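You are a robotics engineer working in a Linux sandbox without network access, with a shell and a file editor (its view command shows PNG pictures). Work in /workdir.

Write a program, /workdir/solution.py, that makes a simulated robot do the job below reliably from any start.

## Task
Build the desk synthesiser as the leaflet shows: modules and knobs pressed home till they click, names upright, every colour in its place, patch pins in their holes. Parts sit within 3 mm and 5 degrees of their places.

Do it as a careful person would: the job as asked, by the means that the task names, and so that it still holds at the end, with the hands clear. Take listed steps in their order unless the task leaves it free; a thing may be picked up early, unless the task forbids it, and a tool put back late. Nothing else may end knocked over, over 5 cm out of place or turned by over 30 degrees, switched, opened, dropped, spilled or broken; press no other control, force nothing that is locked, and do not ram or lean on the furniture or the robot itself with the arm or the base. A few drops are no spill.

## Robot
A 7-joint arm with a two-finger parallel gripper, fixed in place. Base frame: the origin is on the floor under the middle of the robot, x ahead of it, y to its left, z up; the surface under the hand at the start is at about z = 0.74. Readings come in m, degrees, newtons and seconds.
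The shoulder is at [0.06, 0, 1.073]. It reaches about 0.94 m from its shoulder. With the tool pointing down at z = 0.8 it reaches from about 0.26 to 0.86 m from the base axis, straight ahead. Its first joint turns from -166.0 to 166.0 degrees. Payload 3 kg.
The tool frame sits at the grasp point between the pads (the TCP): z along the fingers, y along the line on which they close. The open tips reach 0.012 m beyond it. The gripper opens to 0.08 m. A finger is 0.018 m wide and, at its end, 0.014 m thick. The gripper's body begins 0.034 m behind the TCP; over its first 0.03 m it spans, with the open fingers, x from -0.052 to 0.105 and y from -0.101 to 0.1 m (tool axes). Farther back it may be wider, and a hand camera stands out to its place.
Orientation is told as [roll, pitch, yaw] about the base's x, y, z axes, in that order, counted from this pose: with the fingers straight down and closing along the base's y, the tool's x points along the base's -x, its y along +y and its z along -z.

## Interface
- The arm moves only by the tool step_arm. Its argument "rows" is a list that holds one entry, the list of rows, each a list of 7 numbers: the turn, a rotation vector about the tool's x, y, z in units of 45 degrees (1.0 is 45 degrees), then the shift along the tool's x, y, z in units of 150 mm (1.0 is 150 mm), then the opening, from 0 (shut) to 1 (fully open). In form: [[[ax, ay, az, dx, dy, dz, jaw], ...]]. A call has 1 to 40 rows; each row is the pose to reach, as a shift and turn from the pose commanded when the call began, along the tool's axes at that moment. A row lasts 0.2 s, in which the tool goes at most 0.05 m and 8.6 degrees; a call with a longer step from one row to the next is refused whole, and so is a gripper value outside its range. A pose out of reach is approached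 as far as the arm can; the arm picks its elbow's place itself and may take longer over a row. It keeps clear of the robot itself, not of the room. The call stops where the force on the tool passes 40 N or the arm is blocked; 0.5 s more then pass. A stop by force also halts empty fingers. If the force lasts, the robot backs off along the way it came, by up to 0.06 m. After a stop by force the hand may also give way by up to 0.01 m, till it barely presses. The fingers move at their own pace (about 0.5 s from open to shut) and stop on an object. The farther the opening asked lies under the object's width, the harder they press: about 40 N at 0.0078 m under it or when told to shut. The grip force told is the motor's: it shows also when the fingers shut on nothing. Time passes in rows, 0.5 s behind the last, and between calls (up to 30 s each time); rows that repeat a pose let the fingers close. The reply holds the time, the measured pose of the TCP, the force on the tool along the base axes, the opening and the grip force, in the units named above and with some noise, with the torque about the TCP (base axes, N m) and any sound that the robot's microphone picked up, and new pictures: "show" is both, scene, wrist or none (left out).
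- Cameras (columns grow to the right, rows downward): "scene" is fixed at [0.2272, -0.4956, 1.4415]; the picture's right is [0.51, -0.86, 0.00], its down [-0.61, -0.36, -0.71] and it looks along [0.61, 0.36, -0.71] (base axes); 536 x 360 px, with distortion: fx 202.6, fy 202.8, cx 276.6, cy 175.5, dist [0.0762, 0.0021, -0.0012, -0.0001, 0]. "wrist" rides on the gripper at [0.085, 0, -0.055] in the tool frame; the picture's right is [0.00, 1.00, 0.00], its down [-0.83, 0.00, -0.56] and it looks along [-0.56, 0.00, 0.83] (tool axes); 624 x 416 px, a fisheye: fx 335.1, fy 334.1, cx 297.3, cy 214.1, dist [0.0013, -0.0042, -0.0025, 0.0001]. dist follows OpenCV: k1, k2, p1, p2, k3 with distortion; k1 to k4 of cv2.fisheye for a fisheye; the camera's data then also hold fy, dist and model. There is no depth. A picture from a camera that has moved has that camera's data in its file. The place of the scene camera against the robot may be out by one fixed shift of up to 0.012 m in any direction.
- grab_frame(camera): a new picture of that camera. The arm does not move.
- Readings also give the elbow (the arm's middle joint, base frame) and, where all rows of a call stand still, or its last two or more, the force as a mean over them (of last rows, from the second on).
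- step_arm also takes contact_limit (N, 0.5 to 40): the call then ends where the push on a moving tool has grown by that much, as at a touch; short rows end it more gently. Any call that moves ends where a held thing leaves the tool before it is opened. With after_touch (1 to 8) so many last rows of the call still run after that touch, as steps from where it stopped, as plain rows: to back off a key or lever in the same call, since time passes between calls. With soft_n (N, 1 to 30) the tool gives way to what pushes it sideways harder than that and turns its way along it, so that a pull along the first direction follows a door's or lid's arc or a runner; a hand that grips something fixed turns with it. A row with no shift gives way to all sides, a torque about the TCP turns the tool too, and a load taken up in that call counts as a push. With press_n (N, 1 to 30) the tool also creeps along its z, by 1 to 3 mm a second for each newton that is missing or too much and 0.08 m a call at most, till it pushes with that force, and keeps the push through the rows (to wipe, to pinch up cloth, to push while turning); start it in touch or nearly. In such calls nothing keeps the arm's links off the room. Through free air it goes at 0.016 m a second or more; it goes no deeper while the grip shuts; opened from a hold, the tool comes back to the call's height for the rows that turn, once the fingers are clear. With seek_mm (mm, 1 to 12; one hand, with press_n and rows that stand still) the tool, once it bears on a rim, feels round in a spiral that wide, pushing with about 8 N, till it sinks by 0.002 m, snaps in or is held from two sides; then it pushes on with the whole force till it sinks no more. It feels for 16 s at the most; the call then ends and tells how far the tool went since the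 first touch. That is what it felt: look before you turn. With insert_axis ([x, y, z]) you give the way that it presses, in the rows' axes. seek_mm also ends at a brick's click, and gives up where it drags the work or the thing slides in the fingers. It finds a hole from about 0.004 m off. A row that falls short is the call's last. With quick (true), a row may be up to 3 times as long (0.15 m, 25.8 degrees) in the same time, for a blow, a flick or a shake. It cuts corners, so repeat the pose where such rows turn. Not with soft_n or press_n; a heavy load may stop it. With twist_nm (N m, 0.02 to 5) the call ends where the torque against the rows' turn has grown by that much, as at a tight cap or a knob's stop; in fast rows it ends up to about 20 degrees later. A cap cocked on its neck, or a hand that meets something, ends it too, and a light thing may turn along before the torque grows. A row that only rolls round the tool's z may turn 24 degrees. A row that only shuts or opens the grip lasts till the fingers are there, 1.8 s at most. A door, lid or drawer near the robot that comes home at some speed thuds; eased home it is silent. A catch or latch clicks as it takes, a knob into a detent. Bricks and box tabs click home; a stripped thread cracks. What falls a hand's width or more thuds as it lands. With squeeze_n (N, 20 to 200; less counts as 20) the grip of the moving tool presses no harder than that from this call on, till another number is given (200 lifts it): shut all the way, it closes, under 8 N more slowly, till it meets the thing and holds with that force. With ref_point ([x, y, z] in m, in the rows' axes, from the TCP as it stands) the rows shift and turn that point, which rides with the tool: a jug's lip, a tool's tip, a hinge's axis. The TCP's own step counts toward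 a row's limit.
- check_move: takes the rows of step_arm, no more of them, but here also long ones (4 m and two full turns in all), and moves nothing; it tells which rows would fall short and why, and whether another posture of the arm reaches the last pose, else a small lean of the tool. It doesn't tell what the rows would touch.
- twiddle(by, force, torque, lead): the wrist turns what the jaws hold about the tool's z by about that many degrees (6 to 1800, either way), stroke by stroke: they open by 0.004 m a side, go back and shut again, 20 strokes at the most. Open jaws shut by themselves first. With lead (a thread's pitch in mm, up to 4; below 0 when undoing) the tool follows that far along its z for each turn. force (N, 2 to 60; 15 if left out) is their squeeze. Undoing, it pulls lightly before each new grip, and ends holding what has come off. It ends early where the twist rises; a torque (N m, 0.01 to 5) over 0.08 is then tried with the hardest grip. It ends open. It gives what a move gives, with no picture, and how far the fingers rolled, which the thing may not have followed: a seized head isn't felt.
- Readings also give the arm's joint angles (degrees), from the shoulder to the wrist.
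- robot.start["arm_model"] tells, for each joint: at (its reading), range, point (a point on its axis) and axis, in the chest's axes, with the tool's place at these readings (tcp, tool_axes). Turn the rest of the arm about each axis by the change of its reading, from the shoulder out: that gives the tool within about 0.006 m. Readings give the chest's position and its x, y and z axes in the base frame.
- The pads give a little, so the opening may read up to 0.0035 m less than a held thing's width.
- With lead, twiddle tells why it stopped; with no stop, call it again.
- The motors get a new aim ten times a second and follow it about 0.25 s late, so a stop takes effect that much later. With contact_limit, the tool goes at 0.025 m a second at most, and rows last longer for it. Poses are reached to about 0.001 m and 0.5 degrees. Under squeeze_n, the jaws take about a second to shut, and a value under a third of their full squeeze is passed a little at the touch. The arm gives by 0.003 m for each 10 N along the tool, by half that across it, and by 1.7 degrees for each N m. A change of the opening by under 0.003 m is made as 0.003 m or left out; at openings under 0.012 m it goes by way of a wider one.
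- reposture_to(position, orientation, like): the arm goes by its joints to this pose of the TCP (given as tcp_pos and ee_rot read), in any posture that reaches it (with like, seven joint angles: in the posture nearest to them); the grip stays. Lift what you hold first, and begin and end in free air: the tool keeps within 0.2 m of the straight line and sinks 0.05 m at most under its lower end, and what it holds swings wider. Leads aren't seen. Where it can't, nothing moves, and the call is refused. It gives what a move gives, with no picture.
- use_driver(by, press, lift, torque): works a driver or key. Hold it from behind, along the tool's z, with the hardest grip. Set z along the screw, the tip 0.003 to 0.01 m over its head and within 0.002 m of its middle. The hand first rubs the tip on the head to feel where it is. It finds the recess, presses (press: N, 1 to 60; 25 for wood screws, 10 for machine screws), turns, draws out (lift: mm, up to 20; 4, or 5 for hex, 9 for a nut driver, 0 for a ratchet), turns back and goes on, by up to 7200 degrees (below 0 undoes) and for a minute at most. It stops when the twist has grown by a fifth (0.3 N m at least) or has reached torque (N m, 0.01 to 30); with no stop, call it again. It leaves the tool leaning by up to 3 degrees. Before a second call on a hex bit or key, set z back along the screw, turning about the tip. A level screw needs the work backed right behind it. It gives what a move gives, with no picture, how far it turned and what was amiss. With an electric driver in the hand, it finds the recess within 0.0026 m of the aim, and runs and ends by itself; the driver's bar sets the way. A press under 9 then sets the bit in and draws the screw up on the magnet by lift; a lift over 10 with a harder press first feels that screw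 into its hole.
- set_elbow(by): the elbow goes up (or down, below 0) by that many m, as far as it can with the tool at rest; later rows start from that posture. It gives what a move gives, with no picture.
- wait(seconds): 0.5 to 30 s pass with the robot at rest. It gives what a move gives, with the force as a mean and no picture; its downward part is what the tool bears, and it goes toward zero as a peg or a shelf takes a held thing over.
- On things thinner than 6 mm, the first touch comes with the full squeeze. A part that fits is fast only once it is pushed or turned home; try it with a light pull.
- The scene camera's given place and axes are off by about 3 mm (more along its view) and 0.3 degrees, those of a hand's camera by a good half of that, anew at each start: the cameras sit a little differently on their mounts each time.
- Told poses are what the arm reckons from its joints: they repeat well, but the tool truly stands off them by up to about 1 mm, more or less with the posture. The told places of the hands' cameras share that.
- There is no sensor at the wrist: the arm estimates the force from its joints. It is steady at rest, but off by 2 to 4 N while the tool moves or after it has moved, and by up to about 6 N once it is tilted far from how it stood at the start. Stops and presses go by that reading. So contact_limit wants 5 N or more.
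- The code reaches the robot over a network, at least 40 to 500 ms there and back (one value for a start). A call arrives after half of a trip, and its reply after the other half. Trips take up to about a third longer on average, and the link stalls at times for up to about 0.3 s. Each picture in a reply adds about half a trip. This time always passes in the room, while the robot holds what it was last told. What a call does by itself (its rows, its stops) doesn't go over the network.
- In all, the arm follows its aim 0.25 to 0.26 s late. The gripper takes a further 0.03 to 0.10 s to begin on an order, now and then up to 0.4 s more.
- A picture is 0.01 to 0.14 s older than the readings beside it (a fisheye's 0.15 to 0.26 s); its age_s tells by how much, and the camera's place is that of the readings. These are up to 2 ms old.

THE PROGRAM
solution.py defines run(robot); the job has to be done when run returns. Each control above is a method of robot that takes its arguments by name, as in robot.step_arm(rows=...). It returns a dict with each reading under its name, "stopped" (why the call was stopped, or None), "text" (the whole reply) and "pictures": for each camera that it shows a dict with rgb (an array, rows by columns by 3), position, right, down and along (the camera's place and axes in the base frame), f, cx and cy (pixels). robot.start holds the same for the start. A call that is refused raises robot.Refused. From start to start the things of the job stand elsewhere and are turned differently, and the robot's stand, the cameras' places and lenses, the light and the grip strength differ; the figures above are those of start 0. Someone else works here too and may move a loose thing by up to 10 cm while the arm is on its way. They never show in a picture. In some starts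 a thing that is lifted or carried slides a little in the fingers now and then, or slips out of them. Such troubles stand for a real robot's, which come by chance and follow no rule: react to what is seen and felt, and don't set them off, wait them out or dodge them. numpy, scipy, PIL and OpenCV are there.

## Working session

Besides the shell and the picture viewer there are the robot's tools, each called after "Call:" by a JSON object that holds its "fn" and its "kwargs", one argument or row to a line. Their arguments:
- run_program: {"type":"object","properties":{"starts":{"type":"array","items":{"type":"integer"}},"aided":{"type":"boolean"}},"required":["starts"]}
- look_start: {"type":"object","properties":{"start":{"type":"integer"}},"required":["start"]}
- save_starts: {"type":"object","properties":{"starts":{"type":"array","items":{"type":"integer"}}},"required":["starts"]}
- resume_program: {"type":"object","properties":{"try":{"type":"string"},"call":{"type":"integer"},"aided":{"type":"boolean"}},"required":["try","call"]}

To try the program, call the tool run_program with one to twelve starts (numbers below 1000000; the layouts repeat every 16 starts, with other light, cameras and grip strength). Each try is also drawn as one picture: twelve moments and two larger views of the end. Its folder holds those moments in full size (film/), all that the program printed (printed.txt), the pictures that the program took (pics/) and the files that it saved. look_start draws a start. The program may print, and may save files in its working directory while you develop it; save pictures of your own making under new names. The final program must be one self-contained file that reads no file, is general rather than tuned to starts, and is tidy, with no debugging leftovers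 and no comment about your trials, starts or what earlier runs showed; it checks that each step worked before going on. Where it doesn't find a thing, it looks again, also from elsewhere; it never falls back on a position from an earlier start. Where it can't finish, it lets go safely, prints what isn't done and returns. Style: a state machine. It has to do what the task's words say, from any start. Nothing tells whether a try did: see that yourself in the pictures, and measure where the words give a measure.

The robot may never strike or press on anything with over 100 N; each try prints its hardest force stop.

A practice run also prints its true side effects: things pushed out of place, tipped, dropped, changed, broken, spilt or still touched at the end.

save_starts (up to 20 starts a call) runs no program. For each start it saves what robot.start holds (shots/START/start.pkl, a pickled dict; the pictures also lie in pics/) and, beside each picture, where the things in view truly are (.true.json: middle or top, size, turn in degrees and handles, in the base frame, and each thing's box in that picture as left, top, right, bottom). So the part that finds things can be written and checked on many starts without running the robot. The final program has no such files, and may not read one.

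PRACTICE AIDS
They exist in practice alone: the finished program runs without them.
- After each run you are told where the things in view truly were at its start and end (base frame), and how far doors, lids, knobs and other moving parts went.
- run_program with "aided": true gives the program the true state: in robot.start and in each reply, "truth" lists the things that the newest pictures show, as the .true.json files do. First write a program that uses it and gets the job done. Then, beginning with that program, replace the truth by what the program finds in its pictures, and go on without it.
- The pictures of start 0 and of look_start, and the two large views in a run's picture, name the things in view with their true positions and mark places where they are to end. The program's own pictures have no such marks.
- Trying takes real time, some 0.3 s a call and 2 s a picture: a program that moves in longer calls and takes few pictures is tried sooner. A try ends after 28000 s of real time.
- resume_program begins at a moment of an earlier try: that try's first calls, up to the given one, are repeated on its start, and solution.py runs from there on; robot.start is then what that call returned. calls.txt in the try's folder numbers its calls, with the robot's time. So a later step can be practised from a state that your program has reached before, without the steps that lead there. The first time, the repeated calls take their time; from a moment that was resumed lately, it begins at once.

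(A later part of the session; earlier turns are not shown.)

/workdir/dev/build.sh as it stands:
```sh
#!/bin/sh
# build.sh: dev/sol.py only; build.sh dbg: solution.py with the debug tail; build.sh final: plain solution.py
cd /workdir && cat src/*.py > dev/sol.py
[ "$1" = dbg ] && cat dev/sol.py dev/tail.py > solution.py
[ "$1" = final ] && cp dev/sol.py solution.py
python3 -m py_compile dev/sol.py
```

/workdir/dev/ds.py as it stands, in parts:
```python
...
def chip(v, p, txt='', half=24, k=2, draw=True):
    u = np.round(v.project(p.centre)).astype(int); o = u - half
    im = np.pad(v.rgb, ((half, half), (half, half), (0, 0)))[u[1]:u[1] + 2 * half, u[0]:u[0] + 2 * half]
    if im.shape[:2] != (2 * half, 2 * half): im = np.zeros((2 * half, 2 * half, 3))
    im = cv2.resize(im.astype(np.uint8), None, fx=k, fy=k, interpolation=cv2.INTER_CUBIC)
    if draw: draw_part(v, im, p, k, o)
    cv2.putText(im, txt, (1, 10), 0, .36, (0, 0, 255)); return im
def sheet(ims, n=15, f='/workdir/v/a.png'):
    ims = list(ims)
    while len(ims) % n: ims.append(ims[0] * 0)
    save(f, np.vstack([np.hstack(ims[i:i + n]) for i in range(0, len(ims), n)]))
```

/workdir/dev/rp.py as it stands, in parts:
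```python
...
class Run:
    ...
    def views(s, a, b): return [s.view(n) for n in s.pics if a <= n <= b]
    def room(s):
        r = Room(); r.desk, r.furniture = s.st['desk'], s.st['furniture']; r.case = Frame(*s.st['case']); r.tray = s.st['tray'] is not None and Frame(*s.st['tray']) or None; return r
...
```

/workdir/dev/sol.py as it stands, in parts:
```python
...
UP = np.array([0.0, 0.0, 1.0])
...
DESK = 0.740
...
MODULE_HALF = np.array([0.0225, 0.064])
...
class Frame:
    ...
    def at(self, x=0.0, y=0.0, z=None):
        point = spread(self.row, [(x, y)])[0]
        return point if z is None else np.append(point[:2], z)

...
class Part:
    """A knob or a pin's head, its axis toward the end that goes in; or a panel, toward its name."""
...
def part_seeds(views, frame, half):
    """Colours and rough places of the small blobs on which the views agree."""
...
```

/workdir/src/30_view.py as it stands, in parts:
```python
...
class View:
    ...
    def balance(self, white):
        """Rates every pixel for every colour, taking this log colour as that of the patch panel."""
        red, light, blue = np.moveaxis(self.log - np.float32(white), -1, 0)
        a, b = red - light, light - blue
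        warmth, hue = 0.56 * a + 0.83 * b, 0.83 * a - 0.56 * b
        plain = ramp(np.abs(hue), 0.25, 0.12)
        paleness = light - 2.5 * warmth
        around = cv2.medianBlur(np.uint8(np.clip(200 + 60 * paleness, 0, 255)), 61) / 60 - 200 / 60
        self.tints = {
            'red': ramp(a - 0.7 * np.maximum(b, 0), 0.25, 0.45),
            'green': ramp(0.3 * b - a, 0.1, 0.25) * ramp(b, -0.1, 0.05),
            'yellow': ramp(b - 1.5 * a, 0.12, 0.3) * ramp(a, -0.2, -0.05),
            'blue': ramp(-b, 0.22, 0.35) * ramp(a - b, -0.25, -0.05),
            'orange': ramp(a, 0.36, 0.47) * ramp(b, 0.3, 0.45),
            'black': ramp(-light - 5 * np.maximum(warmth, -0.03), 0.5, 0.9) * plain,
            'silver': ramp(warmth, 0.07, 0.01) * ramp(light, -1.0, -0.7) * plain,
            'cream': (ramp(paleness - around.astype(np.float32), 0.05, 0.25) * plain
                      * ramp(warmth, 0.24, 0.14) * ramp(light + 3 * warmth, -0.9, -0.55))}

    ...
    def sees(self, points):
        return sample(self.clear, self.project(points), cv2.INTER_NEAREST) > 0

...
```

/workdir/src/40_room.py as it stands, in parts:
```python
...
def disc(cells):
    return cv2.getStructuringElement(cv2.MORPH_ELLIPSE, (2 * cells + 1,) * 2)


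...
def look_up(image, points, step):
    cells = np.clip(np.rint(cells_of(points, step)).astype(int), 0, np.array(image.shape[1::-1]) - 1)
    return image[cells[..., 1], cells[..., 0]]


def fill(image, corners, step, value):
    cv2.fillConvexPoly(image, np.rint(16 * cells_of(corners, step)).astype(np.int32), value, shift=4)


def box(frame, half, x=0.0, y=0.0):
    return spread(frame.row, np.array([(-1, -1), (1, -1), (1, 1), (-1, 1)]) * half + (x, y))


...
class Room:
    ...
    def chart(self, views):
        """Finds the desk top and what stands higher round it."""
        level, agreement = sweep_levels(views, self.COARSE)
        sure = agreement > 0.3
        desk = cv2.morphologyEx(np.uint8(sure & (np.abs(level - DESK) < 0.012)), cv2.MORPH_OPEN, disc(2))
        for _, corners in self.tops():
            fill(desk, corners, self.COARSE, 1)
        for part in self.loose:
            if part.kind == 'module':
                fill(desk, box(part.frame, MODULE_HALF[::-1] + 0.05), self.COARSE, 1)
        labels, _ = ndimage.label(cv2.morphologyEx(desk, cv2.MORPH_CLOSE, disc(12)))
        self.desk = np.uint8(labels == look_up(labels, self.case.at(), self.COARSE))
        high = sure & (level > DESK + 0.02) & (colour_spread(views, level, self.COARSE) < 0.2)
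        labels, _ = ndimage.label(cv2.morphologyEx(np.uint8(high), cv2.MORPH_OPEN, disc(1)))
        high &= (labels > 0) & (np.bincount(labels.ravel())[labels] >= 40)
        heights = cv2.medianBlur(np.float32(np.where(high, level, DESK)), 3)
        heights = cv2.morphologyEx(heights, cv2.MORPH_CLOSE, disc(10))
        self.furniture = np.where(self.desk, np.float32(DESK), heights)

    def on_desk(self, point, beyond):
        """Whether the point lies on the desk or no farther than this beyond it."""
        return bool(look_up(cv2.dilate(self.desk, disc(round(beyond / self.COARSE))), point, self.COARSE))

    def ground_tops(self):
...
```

View /workdir/v/a.png

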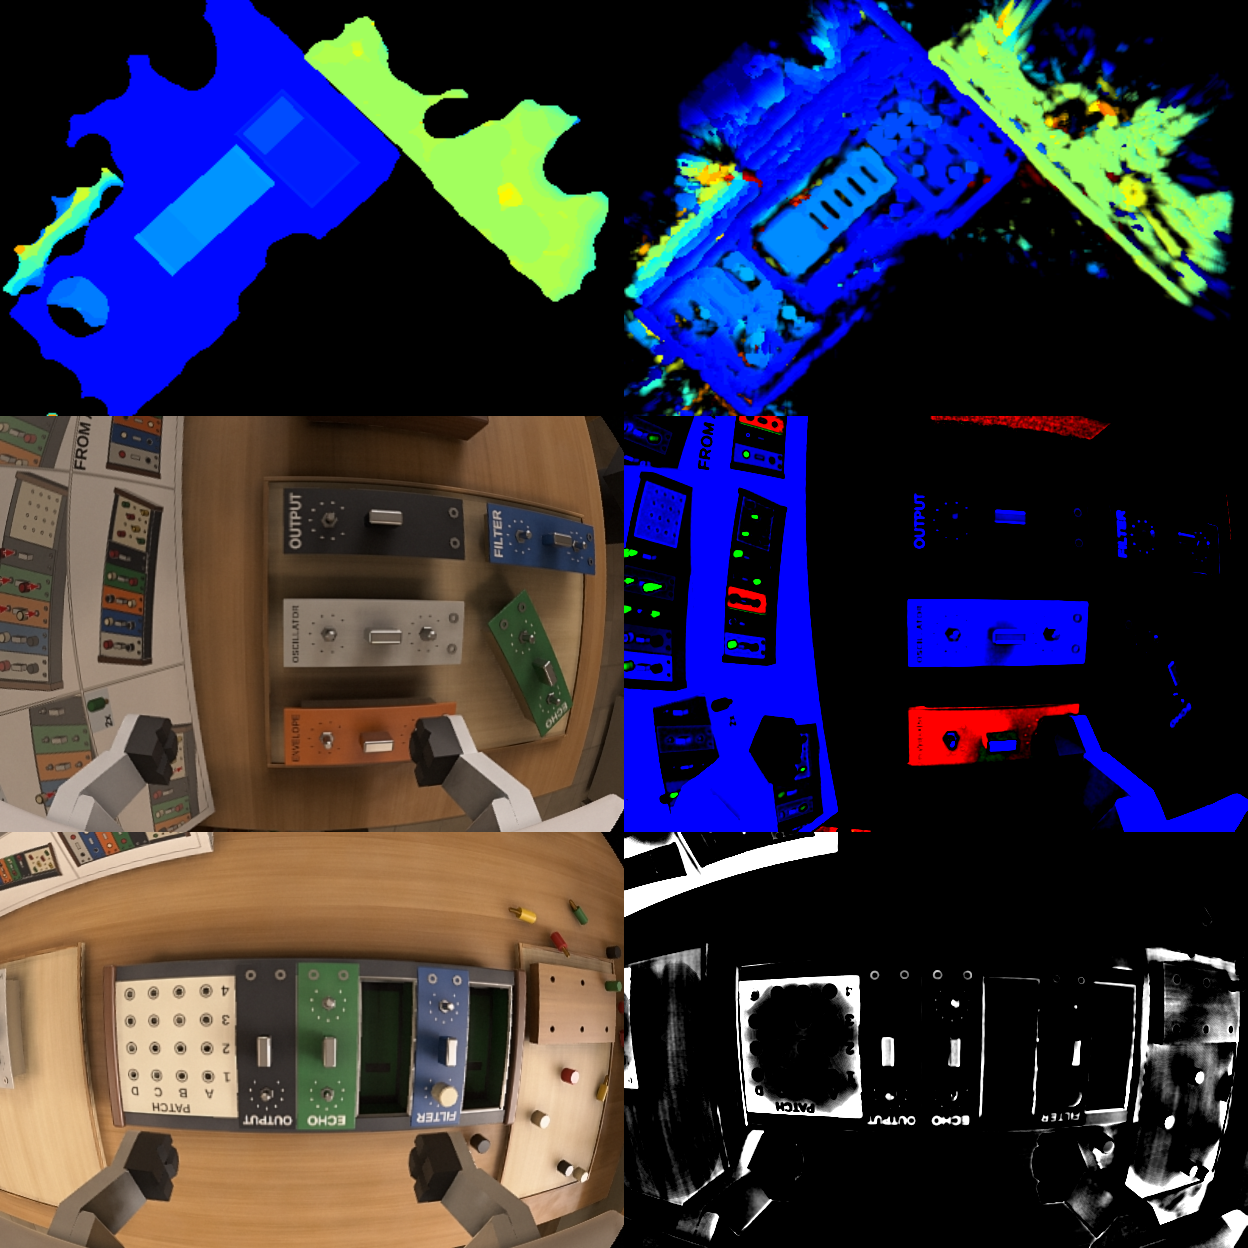

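```bash
cd /workdir && python3 - <<'E'
p='src/40_room.py'; s=open(p).read()
old=s[s.index("        desk = cv2.morphologyEx(np.uint8(sure"):s.index("        high = sure &")]
new='''        bare, desk = (cv2.morphologyEx(np.uint8(sure & (level > DESK - 0.012) & (level < DESK + rise)),
                                       cv2.MORPH_OPEN, disc(2)) for rise in (0.012, 0.056))
        for _, corners in self.ground_tops():
            fill(bare, corners, self.COARSE, 1)
        labels, _ = ndimage.label(cv2.morphologyEx(desk | bare, cv2.MORPH_CLOSE, disc(12)))
        self.desk = np.uint8(ndimage.binary_fill_holes(labels == look_up(labels, self.case.at(), self.COARSE)))
'''
s=s.replace(old,new)
s=s.replace('''        self.furniture = np.where(self.desk, np.float32(DESK), heights)
''','''        self.furniture = np.where(cv2.morphologyEx(bare, cv2.MORPH_CLOSE, disc(12)), np.float32(DESK), heights)
        for part in self.loose:
            self.clear_round(part)

    def clear_round(self, part):
        """Takes a part off the chart, on which it would pass for furniture."""
        half = MODULE_HALF[::-1] + 0.045 if part.kind == 'module' else (0.02, 0.02)
        fill(self.furniture, box(part.frame, half), self.COARSE, DESK)
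''')
open(p,'w').write(s)
p='src/30_view.py'; s=open(p).read()
s=s.replace("paleness = light - 2.5 * warmth","paleness = light - 2.5 * np.maximum(warmth, -0.05)")
open(p,'w').write(s)
E
cd dev && sh build.sh && cat > a.py <<'E'
from rp import *
R=Run('016_start35'); V=R.views(24,31); ims=[]
for p in ([.5065,.19,.7485],[.5465,.174,.7485]):
    for v in V: ims.append(chip(v,Part('knob','red',np.array(p),-UP),f'{v.name} {v.sees(np.array([p]))[0]}',half=30,k=2,draw=False))
sheet(ims,6); room=R.room(); print(room.on_desk(np.array([.5065,.19]),.02))
print([(c,s.round(3)) for c,s in part_seeds(V,room.tray,np.array([.29,.29])) if np.linalg.norm(s[:2]-(.52,.18))<.06])
E
python3 a.py
```

```text
True
[('red', array([0.512, 0.186, 0.748])), ('red', array([0.529, 0.172, 0.778])), ('black', array([0.546, 0.175, 0.748])), ('black', array([0.571, 0.206, 0.778]))]
```

View /workdir/v/a.png

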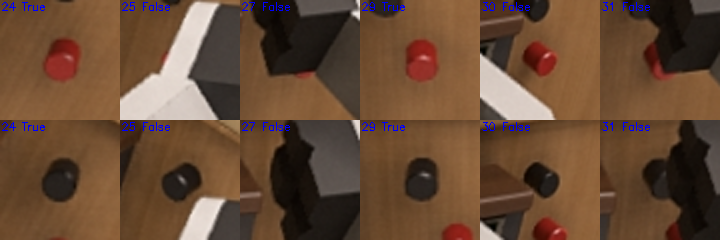

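```bash
cd /workdir && ls src dev runs && wc -l src/* && cat src/10_base* src/20_arm*
```

```text
dev:
__pycache__
a.py
build.sh
cal.pkl
cc005.pkl
data.py
ds.py
geo.py
kin.py
lib0.py
m1.py
m2.py
mont.py
parts.pkl
rp.py
sol.py
t1.py
t2.py
t3.py
t4.py
t5.py
t6.py
t_bore.py
t_case.py
t_f.py
t_f2.py
t_f3.py
t_f4.py
t_f5.py
t_mod.py
t_parts.py
t_plan.py
t_room.py
t_room2.py
t_room3.py
t_room4.py
t_tray.py
t_tray2.py
tail.py
tray.pkl
tray2.pkl

runs:
002_start1
003_start15
004_start0
004_start15
004_start9
005_start15
006_start15
007_start16
007_start17
007_start18
007_start19
007_start20
007_start21
007_start22
007_start23
008_start24
008_start25
008_start26
008_start27
008_start28
008_start29
008_start30
008_start31
009_start15
010_start15
011_start15
012_start15
013_start15
014_start15
015_start15
016_start35

src:
10_base.py
20_arm.py
30_view.py
35_parts.py
40_room.py
45_plan.py
48_hand.py
50_job.py
  133 src/10_base.py
  210 src/20_arm.py
  302 src/30_view.py
  211 src/35_parts.py
  245 src/40_room.py
  231 src/45_plan.py
  208 src/48_hand.py
  338 src/50_job.py
 1878 total
"""Builds the desk synthesiser: modules into the case, knobs onto the shafts, pins into the holes.

Lengths are in metres and angles in degrees. The case's frame has x toward the patch panel and
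y toward the end where the names stand; a module's frame has y toward its name.
"""
import itertools
import math
from dataclasses import dataclass, replace

import cv2
import numpy as np
from scipy import ndimage
from scipy.optimize import least_squares
from scipy.spatial.transform import Rotation

UP = np.array([0.0, 0.0, 1.0])

# The leaflet: modules from left to right with their upper and lower knobs, then the pins.
MODULES = (('oscillator', 'silver', ('red', 'black')),
           ('filter', 'blue', ('cream', 'black')),
           ('envelope', 'orange', ('black', 'cream')),
           ('echo', 'green', ('cream', 'red')),
           ('output', 'black', ('red',)))
PINS = (('red', 'A1'), ('red', 'C2'), ('yellow', 'B3'), ('yellow', 'D4'),
        ('green', 'D1'), ('green', 'A4'))

# Heights above the floor.
DESK = 0.740
BOARD = DESK + 0.006
RIM = DESK + 0.009
BLOCK = DESK + 0.021
PATCH_PANEL = DESK + 0.040
MODULE_PANEL = DESK + 0.042

# Sizes of the parts, and the places in the case's frame.
CASE_HALF = np.array([0.180, 0.070])
MODULE_HALF = np.array([0.0225, 0.064])
MODULE_HEIGHT = 0.028
TAB_HALF = np.array([0.0045, 0.011])
TAB_HEIGHT = 0.018
SHAFTS = (0.034, -0.034)
SHAFT_HEIGHT = 0.012
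BAYS = -0.141 + 0.0455 * np.arange(5)
HOLES = np.array([(0.088 + 0.022 * column, 0.022 - 0.022 * row)
                  for column in range(4) for row in range(4)])
TRAY_HALF = np.array([0.085, 0.140])
RIM_WIDTH = 0.0035
BLOCK_HALF = np.array([0.070, 0.040])
BLOCK_Y = 0.085
BLOCK_HOLES = np.array([(x, BLOCK_Y + y) for x in (-0.05, 0.0, 0.05) for y in (-0.025, 0.025)])
RADIUS = {'knob': 0.008, 'pin': 0.006}
LENGTH = {'knob': 0.017, 'pin': 0.020}
TIP_RADIUS = 0.0023
TIP_LENGTH = 0.013

FULL_OPENING = 0.08
STRAIGHT_ELBOW = 34.0

# The hand camera's place and line of sight in the tool's frame.
CAMERA = np.array([0.085, 0.0, -0.055])
SIGHT = np.array([-0.562, 0.0, 0.827])


def unit(v):
    return v / np.maximum(np.linalg.norm(v, axis=-1, keepdims=True), 1e-12)


def wrap(angle):
    return (angle + 180.0) % 360.0 - 180.0


def bearing(v):
    return np.degrees(np.arctan2(v[..., 1], v[..., 0]))


def heading(yaw, rise=0.0):
    """Unit vectors at these bearings, rising by so many degrees."""
    yaw, rise = np.broadcast_arrays(np.radians(yaw), np.radians(rise))
    return np.stack([np.cos(yaw) * np.cos(rise), np.sin(yaw) * np.cos(rise), np.sin(rise)], -1)


def tool_axes(yaw, tilt):
    """The tool's axes as columns; it closes level, and a tilt above 0 lifts the camera's side."""
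    yaw, tilt = np.broadcast_arrays(yaw, tilt)
    return np.stack([-heading(yaw, -tilt), heading(yaw + 90.0), heading(yaw, -90.0 - tilt)], -1)


def lattice(*axes):
    """All combinations of the values, one to a row."""
    return np.stack(np.meshgrid(*axes, indexing='ij'), -1).reshape(-1, len(axes))


def outline(half, step):
    """Points round a rectangle and their outward normals."""
    points, normals = [], []
    for axis, sign in itertools.product((0, 1), (-1, 1)):
        side = half[1 - axis]
        along = np.linspace(-side, side, max(2, int(2 * side / step)) + 2)[1:-1]
        points.append(np.insert(along[:, None], axis, sign * half[axis], 1))
        normals.append(np.tile(sign * np.eye(2)[axis], (len(along), 1)))
    return np.concatenate(points), np.concatenate(normals)


def spread(poses, points):
    """Flat points of a thing's frame in the room, for poses given as rows of x, y, z, yaw."""
    poses = np.asarray(poses, float)[..., None, :]
    points = np.asarray(points, float)
    return (poses[..., :3] + points[..., :1] * heading(poses[..., 3])
            + points[..., 1:2] * heading(poses[..., 3] + 90.0))


@dataclass
class Frame:
    """A flat thing's middle, at the height of its face, and its turn."""
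    x: float
    y: float
    z: float
    yaw: float

    @property
    def row(self):
        return np.array([self.x, self.y, self.z, self.yaw])

    def at(self, x=0.0, y=0.0, z=None):
        point = spread(self.row, [(x, y)])[0]
        return point if z is None else np.append(point[:2], z)

    def local(self, points):
        offset = np.asarray(points)[..., :2] - (self.x, self.y)
        return np.stack([offset @ heading(self.yaw)[:2], offset @ heading(self.yaw + 90.0)[:2]], -1)

    def covers(self, points, half):
        return (np.abs(self.local(points)) <= half).all(-1)


# ----------------------------------------------------------------------------------- the arm

@dataclass
class Pose:
    """The tool's place, yaw and tilt."""
    place: np.ndarray
    yaw: float
    tilt: float

    @property
    def axes(self):
        return tool_axes(self.yaw, self.tilt)

    def moved(self, shift):
        return replace(self, place=self.place + shift)

    def at_height(self, z):
        return replace(self, place=np.append(self.place[:2], z))


class Kinematics:
    """The arm as seven turns about the axes given in the arm model."""

    def __init__(self, start):
        model = start['arm_model']
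        origin, chest = np.array(start['chest position']), np.array(start['chest axes']).T
        self.zero = np.radians(model['at'])
        self.limits = np.radians(model['range']).T
        self.points = origin + np.array(model['point']) @ chest.T
        self.axes = unit(np.array(model['axis']) @ chest.T)
        self.tcp = origin + chest @ np.array(model['tcp'])
        self.tool = Rotation.from_matrix(chest @ np.array(model['tool_axes']).T).as_matrix()
        self.shoulder = self.points[0]

    def azimuth(self, places):
        return bearing(places - self.shoulder)

    def radius(self, places):
        return np.linalg.norm((places - self.shoulder)[..., :2], axis=-1)

    def roll(self, places, yaws):
        """About the last joint's angle for this yaw of the tool."""
        middle = np.degrees(self.limits[:, 6].mean())
        return middle + wrap(self.azimuth(places) - yaws - middle)

    def forward(self, joints):
        """Tool place, tool axes, joint points and joint axes for a batch of postures."""
        turn, shift = np.tile(np.eye(3), (len(joints), 1, 1)), np.zeros((len(joints), 3))
        points, axes = np.empty((2, len(joints), 7, 3))
        for i, axis in enumerate(self.axes):
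            points[:, i], axes[:, i] = turn @ self.points[i] + shift, turn @ axis
            turn = turn @ Rotation.from_rotvec(np.outer(joints[:, i] - self.zero[i], axis)).as_matrix()
            shift = points[:, i] - turn @ self.points[i]
        return turn @ self.tcp + shift, turn @ self.tool, points, axes

    def solve(self, places, axes, joints, steps=25):
        """Postures for these tool poses near the given ones, and the degrees they have to spare."""
        for step in range(steps + 1):
            at, now, points, pivots = self.forward(joints)
            turn = Rotation.from_matrix(axes @ now.transpose(0, 2, 1)).as_rotvec()
            miss = np.concatenate([places - at, 0.25 * turn], 1)
            size = np.linalg.norm(miss, axis=1)
            if step == steps or size.max() < 2e-4:
                break
            rates = np.concatenate([np.cross(pivots, at[:, None] - points), 0.25 * pivots], 2)
            damped = rates.transpose(0, 2, 1) @ rates + (1e-4 + 0.1 * size ** 2)[:, None, None] * np.eye(6)
            joints = np.clip(joints + (rates @ np.linalg.solve(damped, miss[..., None]))[..., 0], *self.limits)
        spare = np.degrees(np.minimum(joints - self.limits[0], self.limits[1] - joints).min(1))
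        spare = np.minimum(spare, np.degrees(joints[:, 3]) - STRAIGHT_ELBOW)
        return joints, np.where(size < 1e-3, spare, -1.0)

    def posture(self, places, yaws, tilts):
        """Postures with the elbow up for these tool poses, and the degrees they have to spare."""
        seeds = np.tile([0.0, 25.0, 0.0, 110.0, 0.0, 45.0, 0.0], (len(places), 1))
        seeds[:, 0], seeds[:, 6] = self.azimuth(places), self.roll(places, yaws)
        return self.solve(places, tool_axes(yaws, tilts), np.clip(np.radians(seeds), *self.limits))

    def posture_for(self, pose):
        return self.posture(pose.place[None], np.array([pose.yaw]), np.array([pose.tilt]))[0][0]

    def follows(self, joints, poses):
        """Whether the arm can run through these poses from this posture."""
        joints = joints[None]
        for pose in poses:
            after, spare = self.solve(pose.place[None], pose.axes[None], joints, steps=8)
            if spare[0] < 1.0 or np.abs(after - joints).max() > 0.6:
                return False
            joints = after
        return True


class Slipped(Exception):
    """The held thing has left the fingers."""


class Hindered(Exception):
    """A move could not be made as planned."""


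class Arm:
    """Moves the tool in the base frame and keeps the latest readings."""

    def __init__(self, robot):
        self.robot = robot
        self.kinematics = Kinematics(robot.start)
        self.reply = robot.start
        self.opening = FULL_OPENING
        self.held_width = None
        self.clicks = 0

    @property
    def place(self):
        return np.array(self.reply['tcp_pos'])

    @property
    def axes(self):
        return Rotation.from_euler('xyz', self.reply['ee_rot'], degrees=True).as_matrix() @ tool_axes(0.0, 0.0)

    @property
    def pose(self):
        yaw = float(bearing(self.axes[:, 1])) - 90.0
        return Pose(self.place, yaw, math.degrees(math.atan2(-self.axes[:, 2] @ heading(yaw), -self.axes[2, 2])))

    @property
    def joints(self):
        return np.radians(self.reply['joint angles'])

    @property
    def width(self):
        return self.reply['grip_width']

    def call(self, control, **arguments):
        """Uses one of the robot's controls, listens for clicks and notices a lost hold."""
        try:
            self.reply = control(**arguments)
        except self.robot.Refused as refusal:
            raise Hindered(str(refusal)) from None
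        self.clicks += sum(text.startswith('heard') and ('snap' in text or 'click' in text)
                           for text in self.reply['text'].split('\n'))
        if self.held_width is not None and self.width < min(0.004, self.held_width / 2):
            self.held_width = None
            raise Slipped()

    def send(self, steps, show='none', **options):
        """One call of step_arm with these turns and shifts; whether it ran to its end."""
        rows = [[*map(float, step), self.opening / FULL_OPENING] for step in steps]
        self.call(self.robot.step_arm, rows=[rows], show=show, **options)
        return not self.reply['stopped'] and 'out of reach' not in self.reply['text']

    def run(self, poses, show='none', **options):
        """Runs through poses that lie a row apart; whether the tool came to the last."""
        for first in range(0, len(poses), 40):
            place, axes = self.place, self.axes
            steps = [np.append(Rotation.from_matrix(axes.T @ pose.axes).as_rotvec() / (np.pi / 4),
                               (pose.place - place) @ axes / 0.15) for pose in poses[first:first + 40]]
            if not self.send(steps, show if first + 40 >= len(poses) else 'none', **options):
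                return False
        return True

    def go(self, goal, step=0.02, **options):
        """Goes straight to a pose nearby."""
        start = self.pose
        goal = replace(goal, yaw=start.yaw + wrap(goal.yaw - start.yaw))
        return self.run(line(start, goal, step), **options)

    def feel_to(self, goal):
        """Goes slowly to the pose, or as far as the first touch; the height that is still missing."""
        self.go(goal, step=0.005, contact_limit=8.0)
        return self.place[2] - goal.place[2]

    def rise(self, height):
        return self.go(self.pose.moved(height * UP), step=0.012)

    def rest(self, rows=1, **options):
        return self.send(np.zeros((rows, 6)), **options)

    def open_to(self, opening):
        self.held_width = None
        self.opening = min(opening, FULL_OPENING)
        self.rest(2)

    def shut(self):
        self.opening = 0.0
        self.rest(3)

    def press(self, force, rows=6, **options):
        """Presses straight down and then takes most of the load off again."""
        self.rest(rows, press_n=force, insert_axis=[float(-z) for z in self.axes[2]], **options)
        self.ease()

    def ease(self):
        excess = self.reply['wrist_force'][2] - 6.0
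        if excess > 4.0:
            self.send([np.append(np.zeros(3), 0.00022 * excess * self.axes[2] / 0.15)])

    def reposture(self, goal):
        """Goes to the pose by the joints, into the posture with the elbow up."""
        angles = Rotation.from_matrix(goal.axes @ tool_axes(0.0, 0.0)).as_euler('xyz', degrees=True)
        self.call(self.robot.reposture_to, position=goal.place.tolist(), orientation=angles.tolist(),
                  like=np.degrees(self.kinematics.posture_for(goal)).tolist())


def line(start, goal, step):
    """Poses a row apart from start to goal."""
    shift, turn, lean = goal.place - start.place, goal.yaw - start.yaw, goal.tilt - start.tilt
    count = max(1, math.ceil(np.linalg.norm(shift) / step), math.ceil(math.hypot(turn, lean) / 7.5))
    return [Pose(start.place + share * shift, start.yaw + share * turn, start.tilt + share * lean)
            for share in np.arange(1, count + 1) / count]
```

```bash
cd /workdir && cat src/30_view*
```

```text
# ---------------------------------------------------------------------------------- pictures

class View:
    """A picture of the hand camera, with its lens and its corrected place."""

    def __init__(self, picture, opening):
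        self.told = picture
        self.focal = np.array([picture['f'], picture['fy']])
        self.middle = np.array([picture['cx'], picture['cy']])
        self.lens = np.append(picture['dist'][::-1], 1.0)
        self.rgb = picture['rgb'].astype(np.float32)
        self.log = np.log(cv2.GaussianBlur(self.rgb, (0, 0), 0.7) + 6.0)
        self.relief = shades(cv2.GaussianBlur(self.rgb, (0, 0), 0.6) + 8.0) * np.float32([1.5, 1.5, 5])
        self.tints = {}
        self.correct(np.zeros(6))
        self.clear = self.unhidden(opening)

    def correct(self, mount):
        """Applies the camera's shift and turn on its mount, given in its own axes."""
        axes = np.column_stack([self.told[name] for name in ('right', 'down', 'along')])
        self.position = self.told['position'] + axes @ mount[:3]
        self.axes = axes @ Rotation.from_rotvec(mount[3:]).as_matrix()

    def balance(self, white):
        """Rates every pixel for every colour, taking this log colour as that of the patch panel."""
        red, light, blue = np.moveaxis(self.log - np.float32(white), -1, 0)
        a, b = red - light, light - blue
        warmth, hue = 0.56 * a + 0.83 * b, 0.83 * a - 0.56 * b
        plain = ramp(np.abs(hue), 0.25, 0.12)
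        paleness = light - 2.5 * np.maximum(warmth, -0.05)
        around = cv2.medianBlur(np.uint8(np.clip(200 + 60 * paleness, 0, 255)), 61) / 60 - 200 / 60
        self.tints = {
            'red': ramp(a - 0.7 * np.maximum(b, 0), 0.25, 0.45),
            'green': ramp(0.3 * b - a, 0.1, 0.25) * ramp(b, -0.1, 0.05),
            'yellow': ramp(b - 1.5 * a, 0.12, 0.3) * ramp(a, -0.2, -0.05),
            'blue': ramp(-b, 0.22, 0.35) * ramp(a - b, -0.25, -0.05),
            'orange': ramp(a, 0.36, 0.47) * ramp(b, 0.3, 0.45),
            'black': ramp(-light - 5 * np.maximum(warmth, -0.03), 0.5, 0.9) * plain,
            'silver': ramp(warmth, 0.07, 0.01) * ramp(light, -1.0, -0.7) * plain,
            'cream': (ramp(paleness - around.astype(np.float32), 0.05, 0.25) * plain
                      * ramp(warmth, 0.24, 0.14) * ramp(light + 3 * warmth, -0.9, -0.55))}

    def unhidden(self, opening):
        """Marks the pixels that show neither the hand nor the rim of the lens."""
        rows, columns = np.indices(self.rgb.shape[:2])
        radius = np.hypot(columns - self.middle[0], rows - self.middle[1]) / self.focal[0]
        clear = ((radius < 1.0) & (rows < self.middle[1] + 0.48 * self.focal[1])).astype(np.uint8)
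        clear[[0, 1, -2, -1]] = clear[:, [0, 1, -2, -1]] = 0
        camera_axes = np.column_stack([(0, 1, 0), np.cross(SIGHT, (0, 1, 0)), SIGHT])
        for side in (-1, 1):
            corners = np.concatenate([lattice((-0.013, 0.013), (-0.003, 0.018), (0.015, -0.01)),
                                      lattice((-0.014, 0.014), (0.0, 0.032), (-0.02, -0.04))])
            corners[:, 1] = side * (corners[:, 1] + opening / 2)
            pixels = self.through_lens((corners - CAMERA) @ camera_axes)
            cv2.fillConvexPoly(clear, cv2.convexHull(pixels.astype(np.int32)), 0)
        return clear

    def through_lens(self, rays):
        across = np.hypot(rays[..., 0], rays[..., 1]) + 1e-12
        angle = np.arctan2(across, rays[..., 2])
        scale = angle * np.polyval(self.lens, angle ** 2) / across
        return rays[..., :2] * scale[..., None] * self.focal + self.middle

    def project(self, points):
        return self.through_lens((points - self.position) @ self.axes)

    def on_level(self, pixels, z):
        """Where the rays through these pixels meet the height z."""
        flat = (np.asarray(pixels, float) - self.middle) / self.focal
        radius = np.linalg.norm(flat, axis=-1, keepdims=True)
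        angle = radius / np.polyval(self.lens, radius ** 2)
        rays = np.concatenate([unit(flat) * np.sin(angle), np.cos(angle)], -1) @ self.axes.T
        return self.position + rays * (z - self.position[2]) / np.minimum(rays[..., 2:], -0.05)

    def sees(self, points):
        return sample(self.clear, self.project(points), cv2.INTER_NEAREST) > 0

    def plan(self, image, frame, half, step):
        """The image laid on the frame's plane, rows along its y, and where that is in sight."""
        x, y = plan_axes(half, step)
        pixels = self.project(spread(frame.row, np.stack(np.meshgrid(x, y), -1).reshape(-1, 2)))
        pixels = pixels.reshape(len(y), len(x), 2)
        return sample(image, pixels), sample(self.clear, pixels, cv2.INTER_NEAREST) > 0


def sample(image, pixels, method=cv2.INTER_LINEAR):
    shape = pixels.shape[:-1]
    flat = pixels.reshape(-1, 2).astype(np.float32)
    padded = np.pad(flat, ((0, -len(flat) % 256), (0, 0))).reshape(-1, 256, 2)
    values = cv2.remap(image, padded, None, method)
    return values.reshape(-1, *image.shape[2:])[:len(flat)].reshape(*shape, *image.shape[2:])


def ramp(value, low, high):
    return np.clip((value - low) / (high - low), 0, 1)


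def shades(rgb):
    """Redness, yellowness and a little of the brightness; light and shadow change them little."""
    red, green, blue = np.moveaxis(np.log(rgb + 6.0), -1, 0)
    return np.stack([red - green, green - blue, 0.2 * green], -1).astype(np.float32)


def plan_axes(half, step):
    return [step * np.arange(-round(h / step), round(h / step) + 1) for h in half]


class Drawing:
    """A plan of a thing, painted from boxes and discs, to be matched against pictures."""

    def __init__(self, half, step, ground):
        self.half, self.step = np.array(half), step
        self.x, self.y = np.meshgrid(*plan_axes(half, step))
        self.image = np.tile(np.float32(ground), (*self.x.shape, 1))

    def paint(self, depth, colour):
        share = np.clip(0.5 + depth / (1.5 * self.step), 0, 1)[..., None]
        self.image += np.float32(share * (np.array(colour) - self.image))

    def box(self, x, y, half, colour):
        self.paint(np.minimum(half[0] - abs(self.x - x), half[1] - abs(self.y - y)), colour)

    def disc(self, x, y, radius, colour):
        self.paint(radius - np.hypot(self.x - x, self.y - y), colour)

    def match(self, view, frame, half, turns):
        """The best match in the view round the frame, as its score and its pose."""
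        blur = 0.4 * self.step * view.focal[0] / np.linalg.norm(view.position - frame.at())
        plan, seen = view.plan(cv2.GaussianBlur(view.rgb, (0, 0), blur), frame, half, self.step)
        plan, pattern = shades(plan), shades(self.image)
        best = (0.0, frame)
        if seen.mean() < 0.2:
            return best
        mean = plan[seen].mean(0)
        plan[~seen] = mean
        size = plan.shape[1::-1]
        middle = (np.array(size) - 1) / 2
        for turn in turns:
            turned = cv2.warpAffine(plan, cv2.getRotationMatrix2D(tuple(middle), float(turn), 1.0),
                                    size, borderValue=mean.tolist())
            scores = cv2.matchTemplate(turned, pattern, cv2.TM_CCOEFF_NORMED)
            _, score, _, corner = cv2.minMaxLoc(np.nan_to_num(scores))
            if best[0] < score < 0.999:
                offset = (corner + (np.array(self.x.shape[::-1]) - 1) / 2 - middle) * self.step
                turned_frame = replace(frame, yaw=frame.yaw + turn)
                best = (score, Frame(*turned_frame.at(*offset), turned_frame.yaw))
        return best


def search(views, draw, z):
    """Poses at the height z of the thing that draw(step) paints, with scores, the best first."""
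    coarse, fine = draw(0.005), draw(0.002)
    found = []
    for view in views:
        frame = Frame(*view.on_level(view.middle - (0, 30), z), 0.0)
        _, frame = coarse.match(view, frame, (0.5, 0.5), np.arange(0, 360, 5))
        found.append(fine.match(view, frame, fine.half + 0.03, np.arange(-4, 5)))
    return sorted(found, key=lambda item: -item[0])


def find_holes(view, frame, holes, pattern, play):
    """The holes in sight within play of their expected places: their numbers and pixels."""
    grey = view.rgb.mean(2)
    image = cv2.GaussianBlur(pattern.image, (0, 0), 1.2)
    numbers, pixels = [], []
    for number, hole in enumerate(holes):
        about = Frame(*frame.at(*hole), frame.yaw)
        plan, seen = view.plan(grey, about, pattern.half + play, pattern.step)
        scores = cv2.matchTemplate(plan, image, cv2.TM_CCOEFF_NORMED)
        _, score, _, (x, y) = cv2.minMaxLoc(scores)
        if score > 0.7 and seen.all() and 0 < min(x, y) and max(x, y) < len(scores) - 1:
            peak = np.array([x + vertex(scores[y, x - 1:x + 2]), y + vertex(scores[y - 1:y + 2, x])])
            numbers.append(number)
            pixels.append(view.project(about.at(*(peak - (len(scores) - 1) / 2) * pattern.step)))
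    return numbers, np.reshape(pixels, (-1, 2))


def vertex(three):
    return 0.5 * (three[0] - three[2]) / min(three[0] - 2 * three[1] + three[2], -1e-9)


def fit_holes(views, frame, holes, pattern, play, mount=None):
    """Fits the frame, and the camera's mount if given, to its holes; None if too few agree."""
    sightings = [(view, *find_holes(view, frame, holes, pattern, play)) for view in views]
    sightings = [sighting for sighting in sightings if len(sighting[1]) >= 2 + len(holes) // 4]
    if len(sightings) < (1 if mount is None else 3):
        return None

    def misses(x):
        pose = frame.row + (*x[:2] / 1000, 0, x[2])
        doubts = []
        if mount is not None:
            pose[2] += x[3] / 1000
            doubts = [x[3:] / (1, 3, 3, 3, 6, 6, 6)]
            for view in views:
                view.correct(x[4:] / 1000)
        return np.concatenate([(view.project(spread(pose, holes[numbers])) - pixels).ravel()
                               for view, numbers, pixels in sightings] + doubts)

    first = np.zeros(3) if mount is None else np.append(np.zeros(4), 1000 * mount)
    best = least_squares(misses, first, loss='soft_l1', f_scale=0.5).x
    if np.median(np.abs(misses(best))) > 1.2:
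        return None
    if mount is not None:
        mount[:] = best[4:] / 1000
    return Frame(*(frame.row + (*best[:2] / 1000, 0, best[2])))


def edge_score(views, points, normals, slack, weights=1.0):
    """How sharply the pictures change across these points; one score for each row of points."""
    total, count = 0.0, 0.0
    for view in views:
        pixel = np.linalg.norm(points.reshape(-1, 3)[0] - view.position) / view.focal[0]
        step = normals * (pixel + slack)
        outside, inside = view.project(points + step), view.project(points - step)
        change = np.linalg.norm(sample(view.relief, outside) - sample(view.relief, inside), axis=-1)
        seen = sample(view.clear, outside, cv2.INTER_NEAREST) * weights
        total = total + (seen * change / (change + 0.25)).sum(-1)
        count = count + seen.sum(-1)
    return total / (count + 0.05 * points.shape[-2])


def tint_score(views, points, colour):
    """The share of these points that has the colour; one score for each row of points."""
    total, count = 0.0, 1e-6
    for view in views:
        pixels = view.project(points)
        seen = sample(view.clear, pixels, cv2.INTER_NEAREST)
        total = total + (seen * sample(view.tints[colour], pixels)).sum(-1)
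        count = count + seen.sum(-1)
    return total / count


def climb(score, start, scale, slack=0.0, rounds=9, count=150):
    """Finds the best row by scattering ever nearer round the best ones so far."""
    random = np.random.default_rng(0)
    best = np.atleast_2d(start).astype(float)
    for done in range(rounds):
        size = 3 * count if done == 0 else count
        trials = best[np.arange(size) % len(best)]
        trials = trials + 0.62 ** done * np.array(scale) * random.standard_normal(trials.shape)
        trials = np.concatenate([best, trials])
        scores = score(trials, slack * max(0.0, 1 - done / 4))
        best = trials[np.argsort(-scores)[:max(2, 14 - 2 * done)]]
    return best[0], float(scores.max())


# ---------------------------------------------------------------------- the case and the tray

PAINT = {'silver': (170, 168, 165), 'blue': (35, 70, 140), 'orange': (200, 95, 30),
         'green': (65, 130, 70), 'black': (45, 45, 48), 'cream': (205, 195, 165),
         'oak': (160, 115, 70), 'pine': (195, 165, 120)}


def draw_case(step, fitted):
    """The case from above, with so many modules in it."""
    drawing = Drawing(CASE_HALF, step, (85, 55, 40))
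    drawing.box(0, 0, (0.168, 0.080), (55, 55, 60))
    drawing.box(BAYS[2], 0, (0.115, 0.056), (110, 110, 110))
    for bay, x in enumerate(BAYS):
        if bay < fitted:
            drawing.box(x, 0, MODULE_HALF, PAINT[MODULES[bay][1]])
        else:
            drawing.box(x, 0, (0.020, 0.052), (24, 40, 24))
    drawing.box(0.116, 0, (0.052, 0.055), PAINT['cream'])
    for x, y in HOLES:
        drawing.disc(x, y, 0.004, (70, 65, 55))
    return drawing


def fit_case(views, case, play, mount=None):
    socket = Drawing((0.007, 0.007), 0.00035, (200,))
    for radius, shade in ((0.0050, 70), (0.0040, 200), (0.0026, 25)):
        socket.disc(0, 0, radius, (shade,))
    return fit_holes(views, case, HOLES, socket, play, mount)


def draw_tray(step):
    """The knobs' board from above, with the pins' block at its far end."""
    drawing = Drawing(TRAY_HALF + 0.015, step, PAINT['oak'])
    drawing.box(0, 0, TRAY_HALF - 0.003, PAINT['pine'])
    drawing.box(0, BLOCK_Y, BLOCK_HALF, PAINT['oak'])
    for x, y in BLOCK_HOLES:
        drawing.disc(x, y, 0.003, (40, 30, 20))
    return drawing


def fit_tray(views, tray, play):
    """The tray's pose that best suits the edges in these views, with its score."""
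    lines = [(outline(TRAY_HALF, 0.02), 0.0, RIM), (outline(TRAY_HALF - RIM_WIDTH, 0.02), 0.0, RIM),
             (outline(BLOCK_HALF, 0.006), BLOCK_Y, BLOCK)]
    points = np.concatenate([edge[0] + (0, y) for edge, y, _ in lines])
    normals = np.concatenate([edge[1] for edge, _, _ in lines])
    lift = np.concatenate([np.full(len(edge[0]), z - RIM) for edge, _, z in lines])[:, None] * UP

    def score(poses, slack):
        return edge_score(views, spread(poses, points) + lift, spread(poses * (0, 0, 0, 1), normals), slack)

    row, quality = climb(score, tray.row, (play, play, 0, 300 * play), slack=play / 3)
    return quality, Frame(*row)
```

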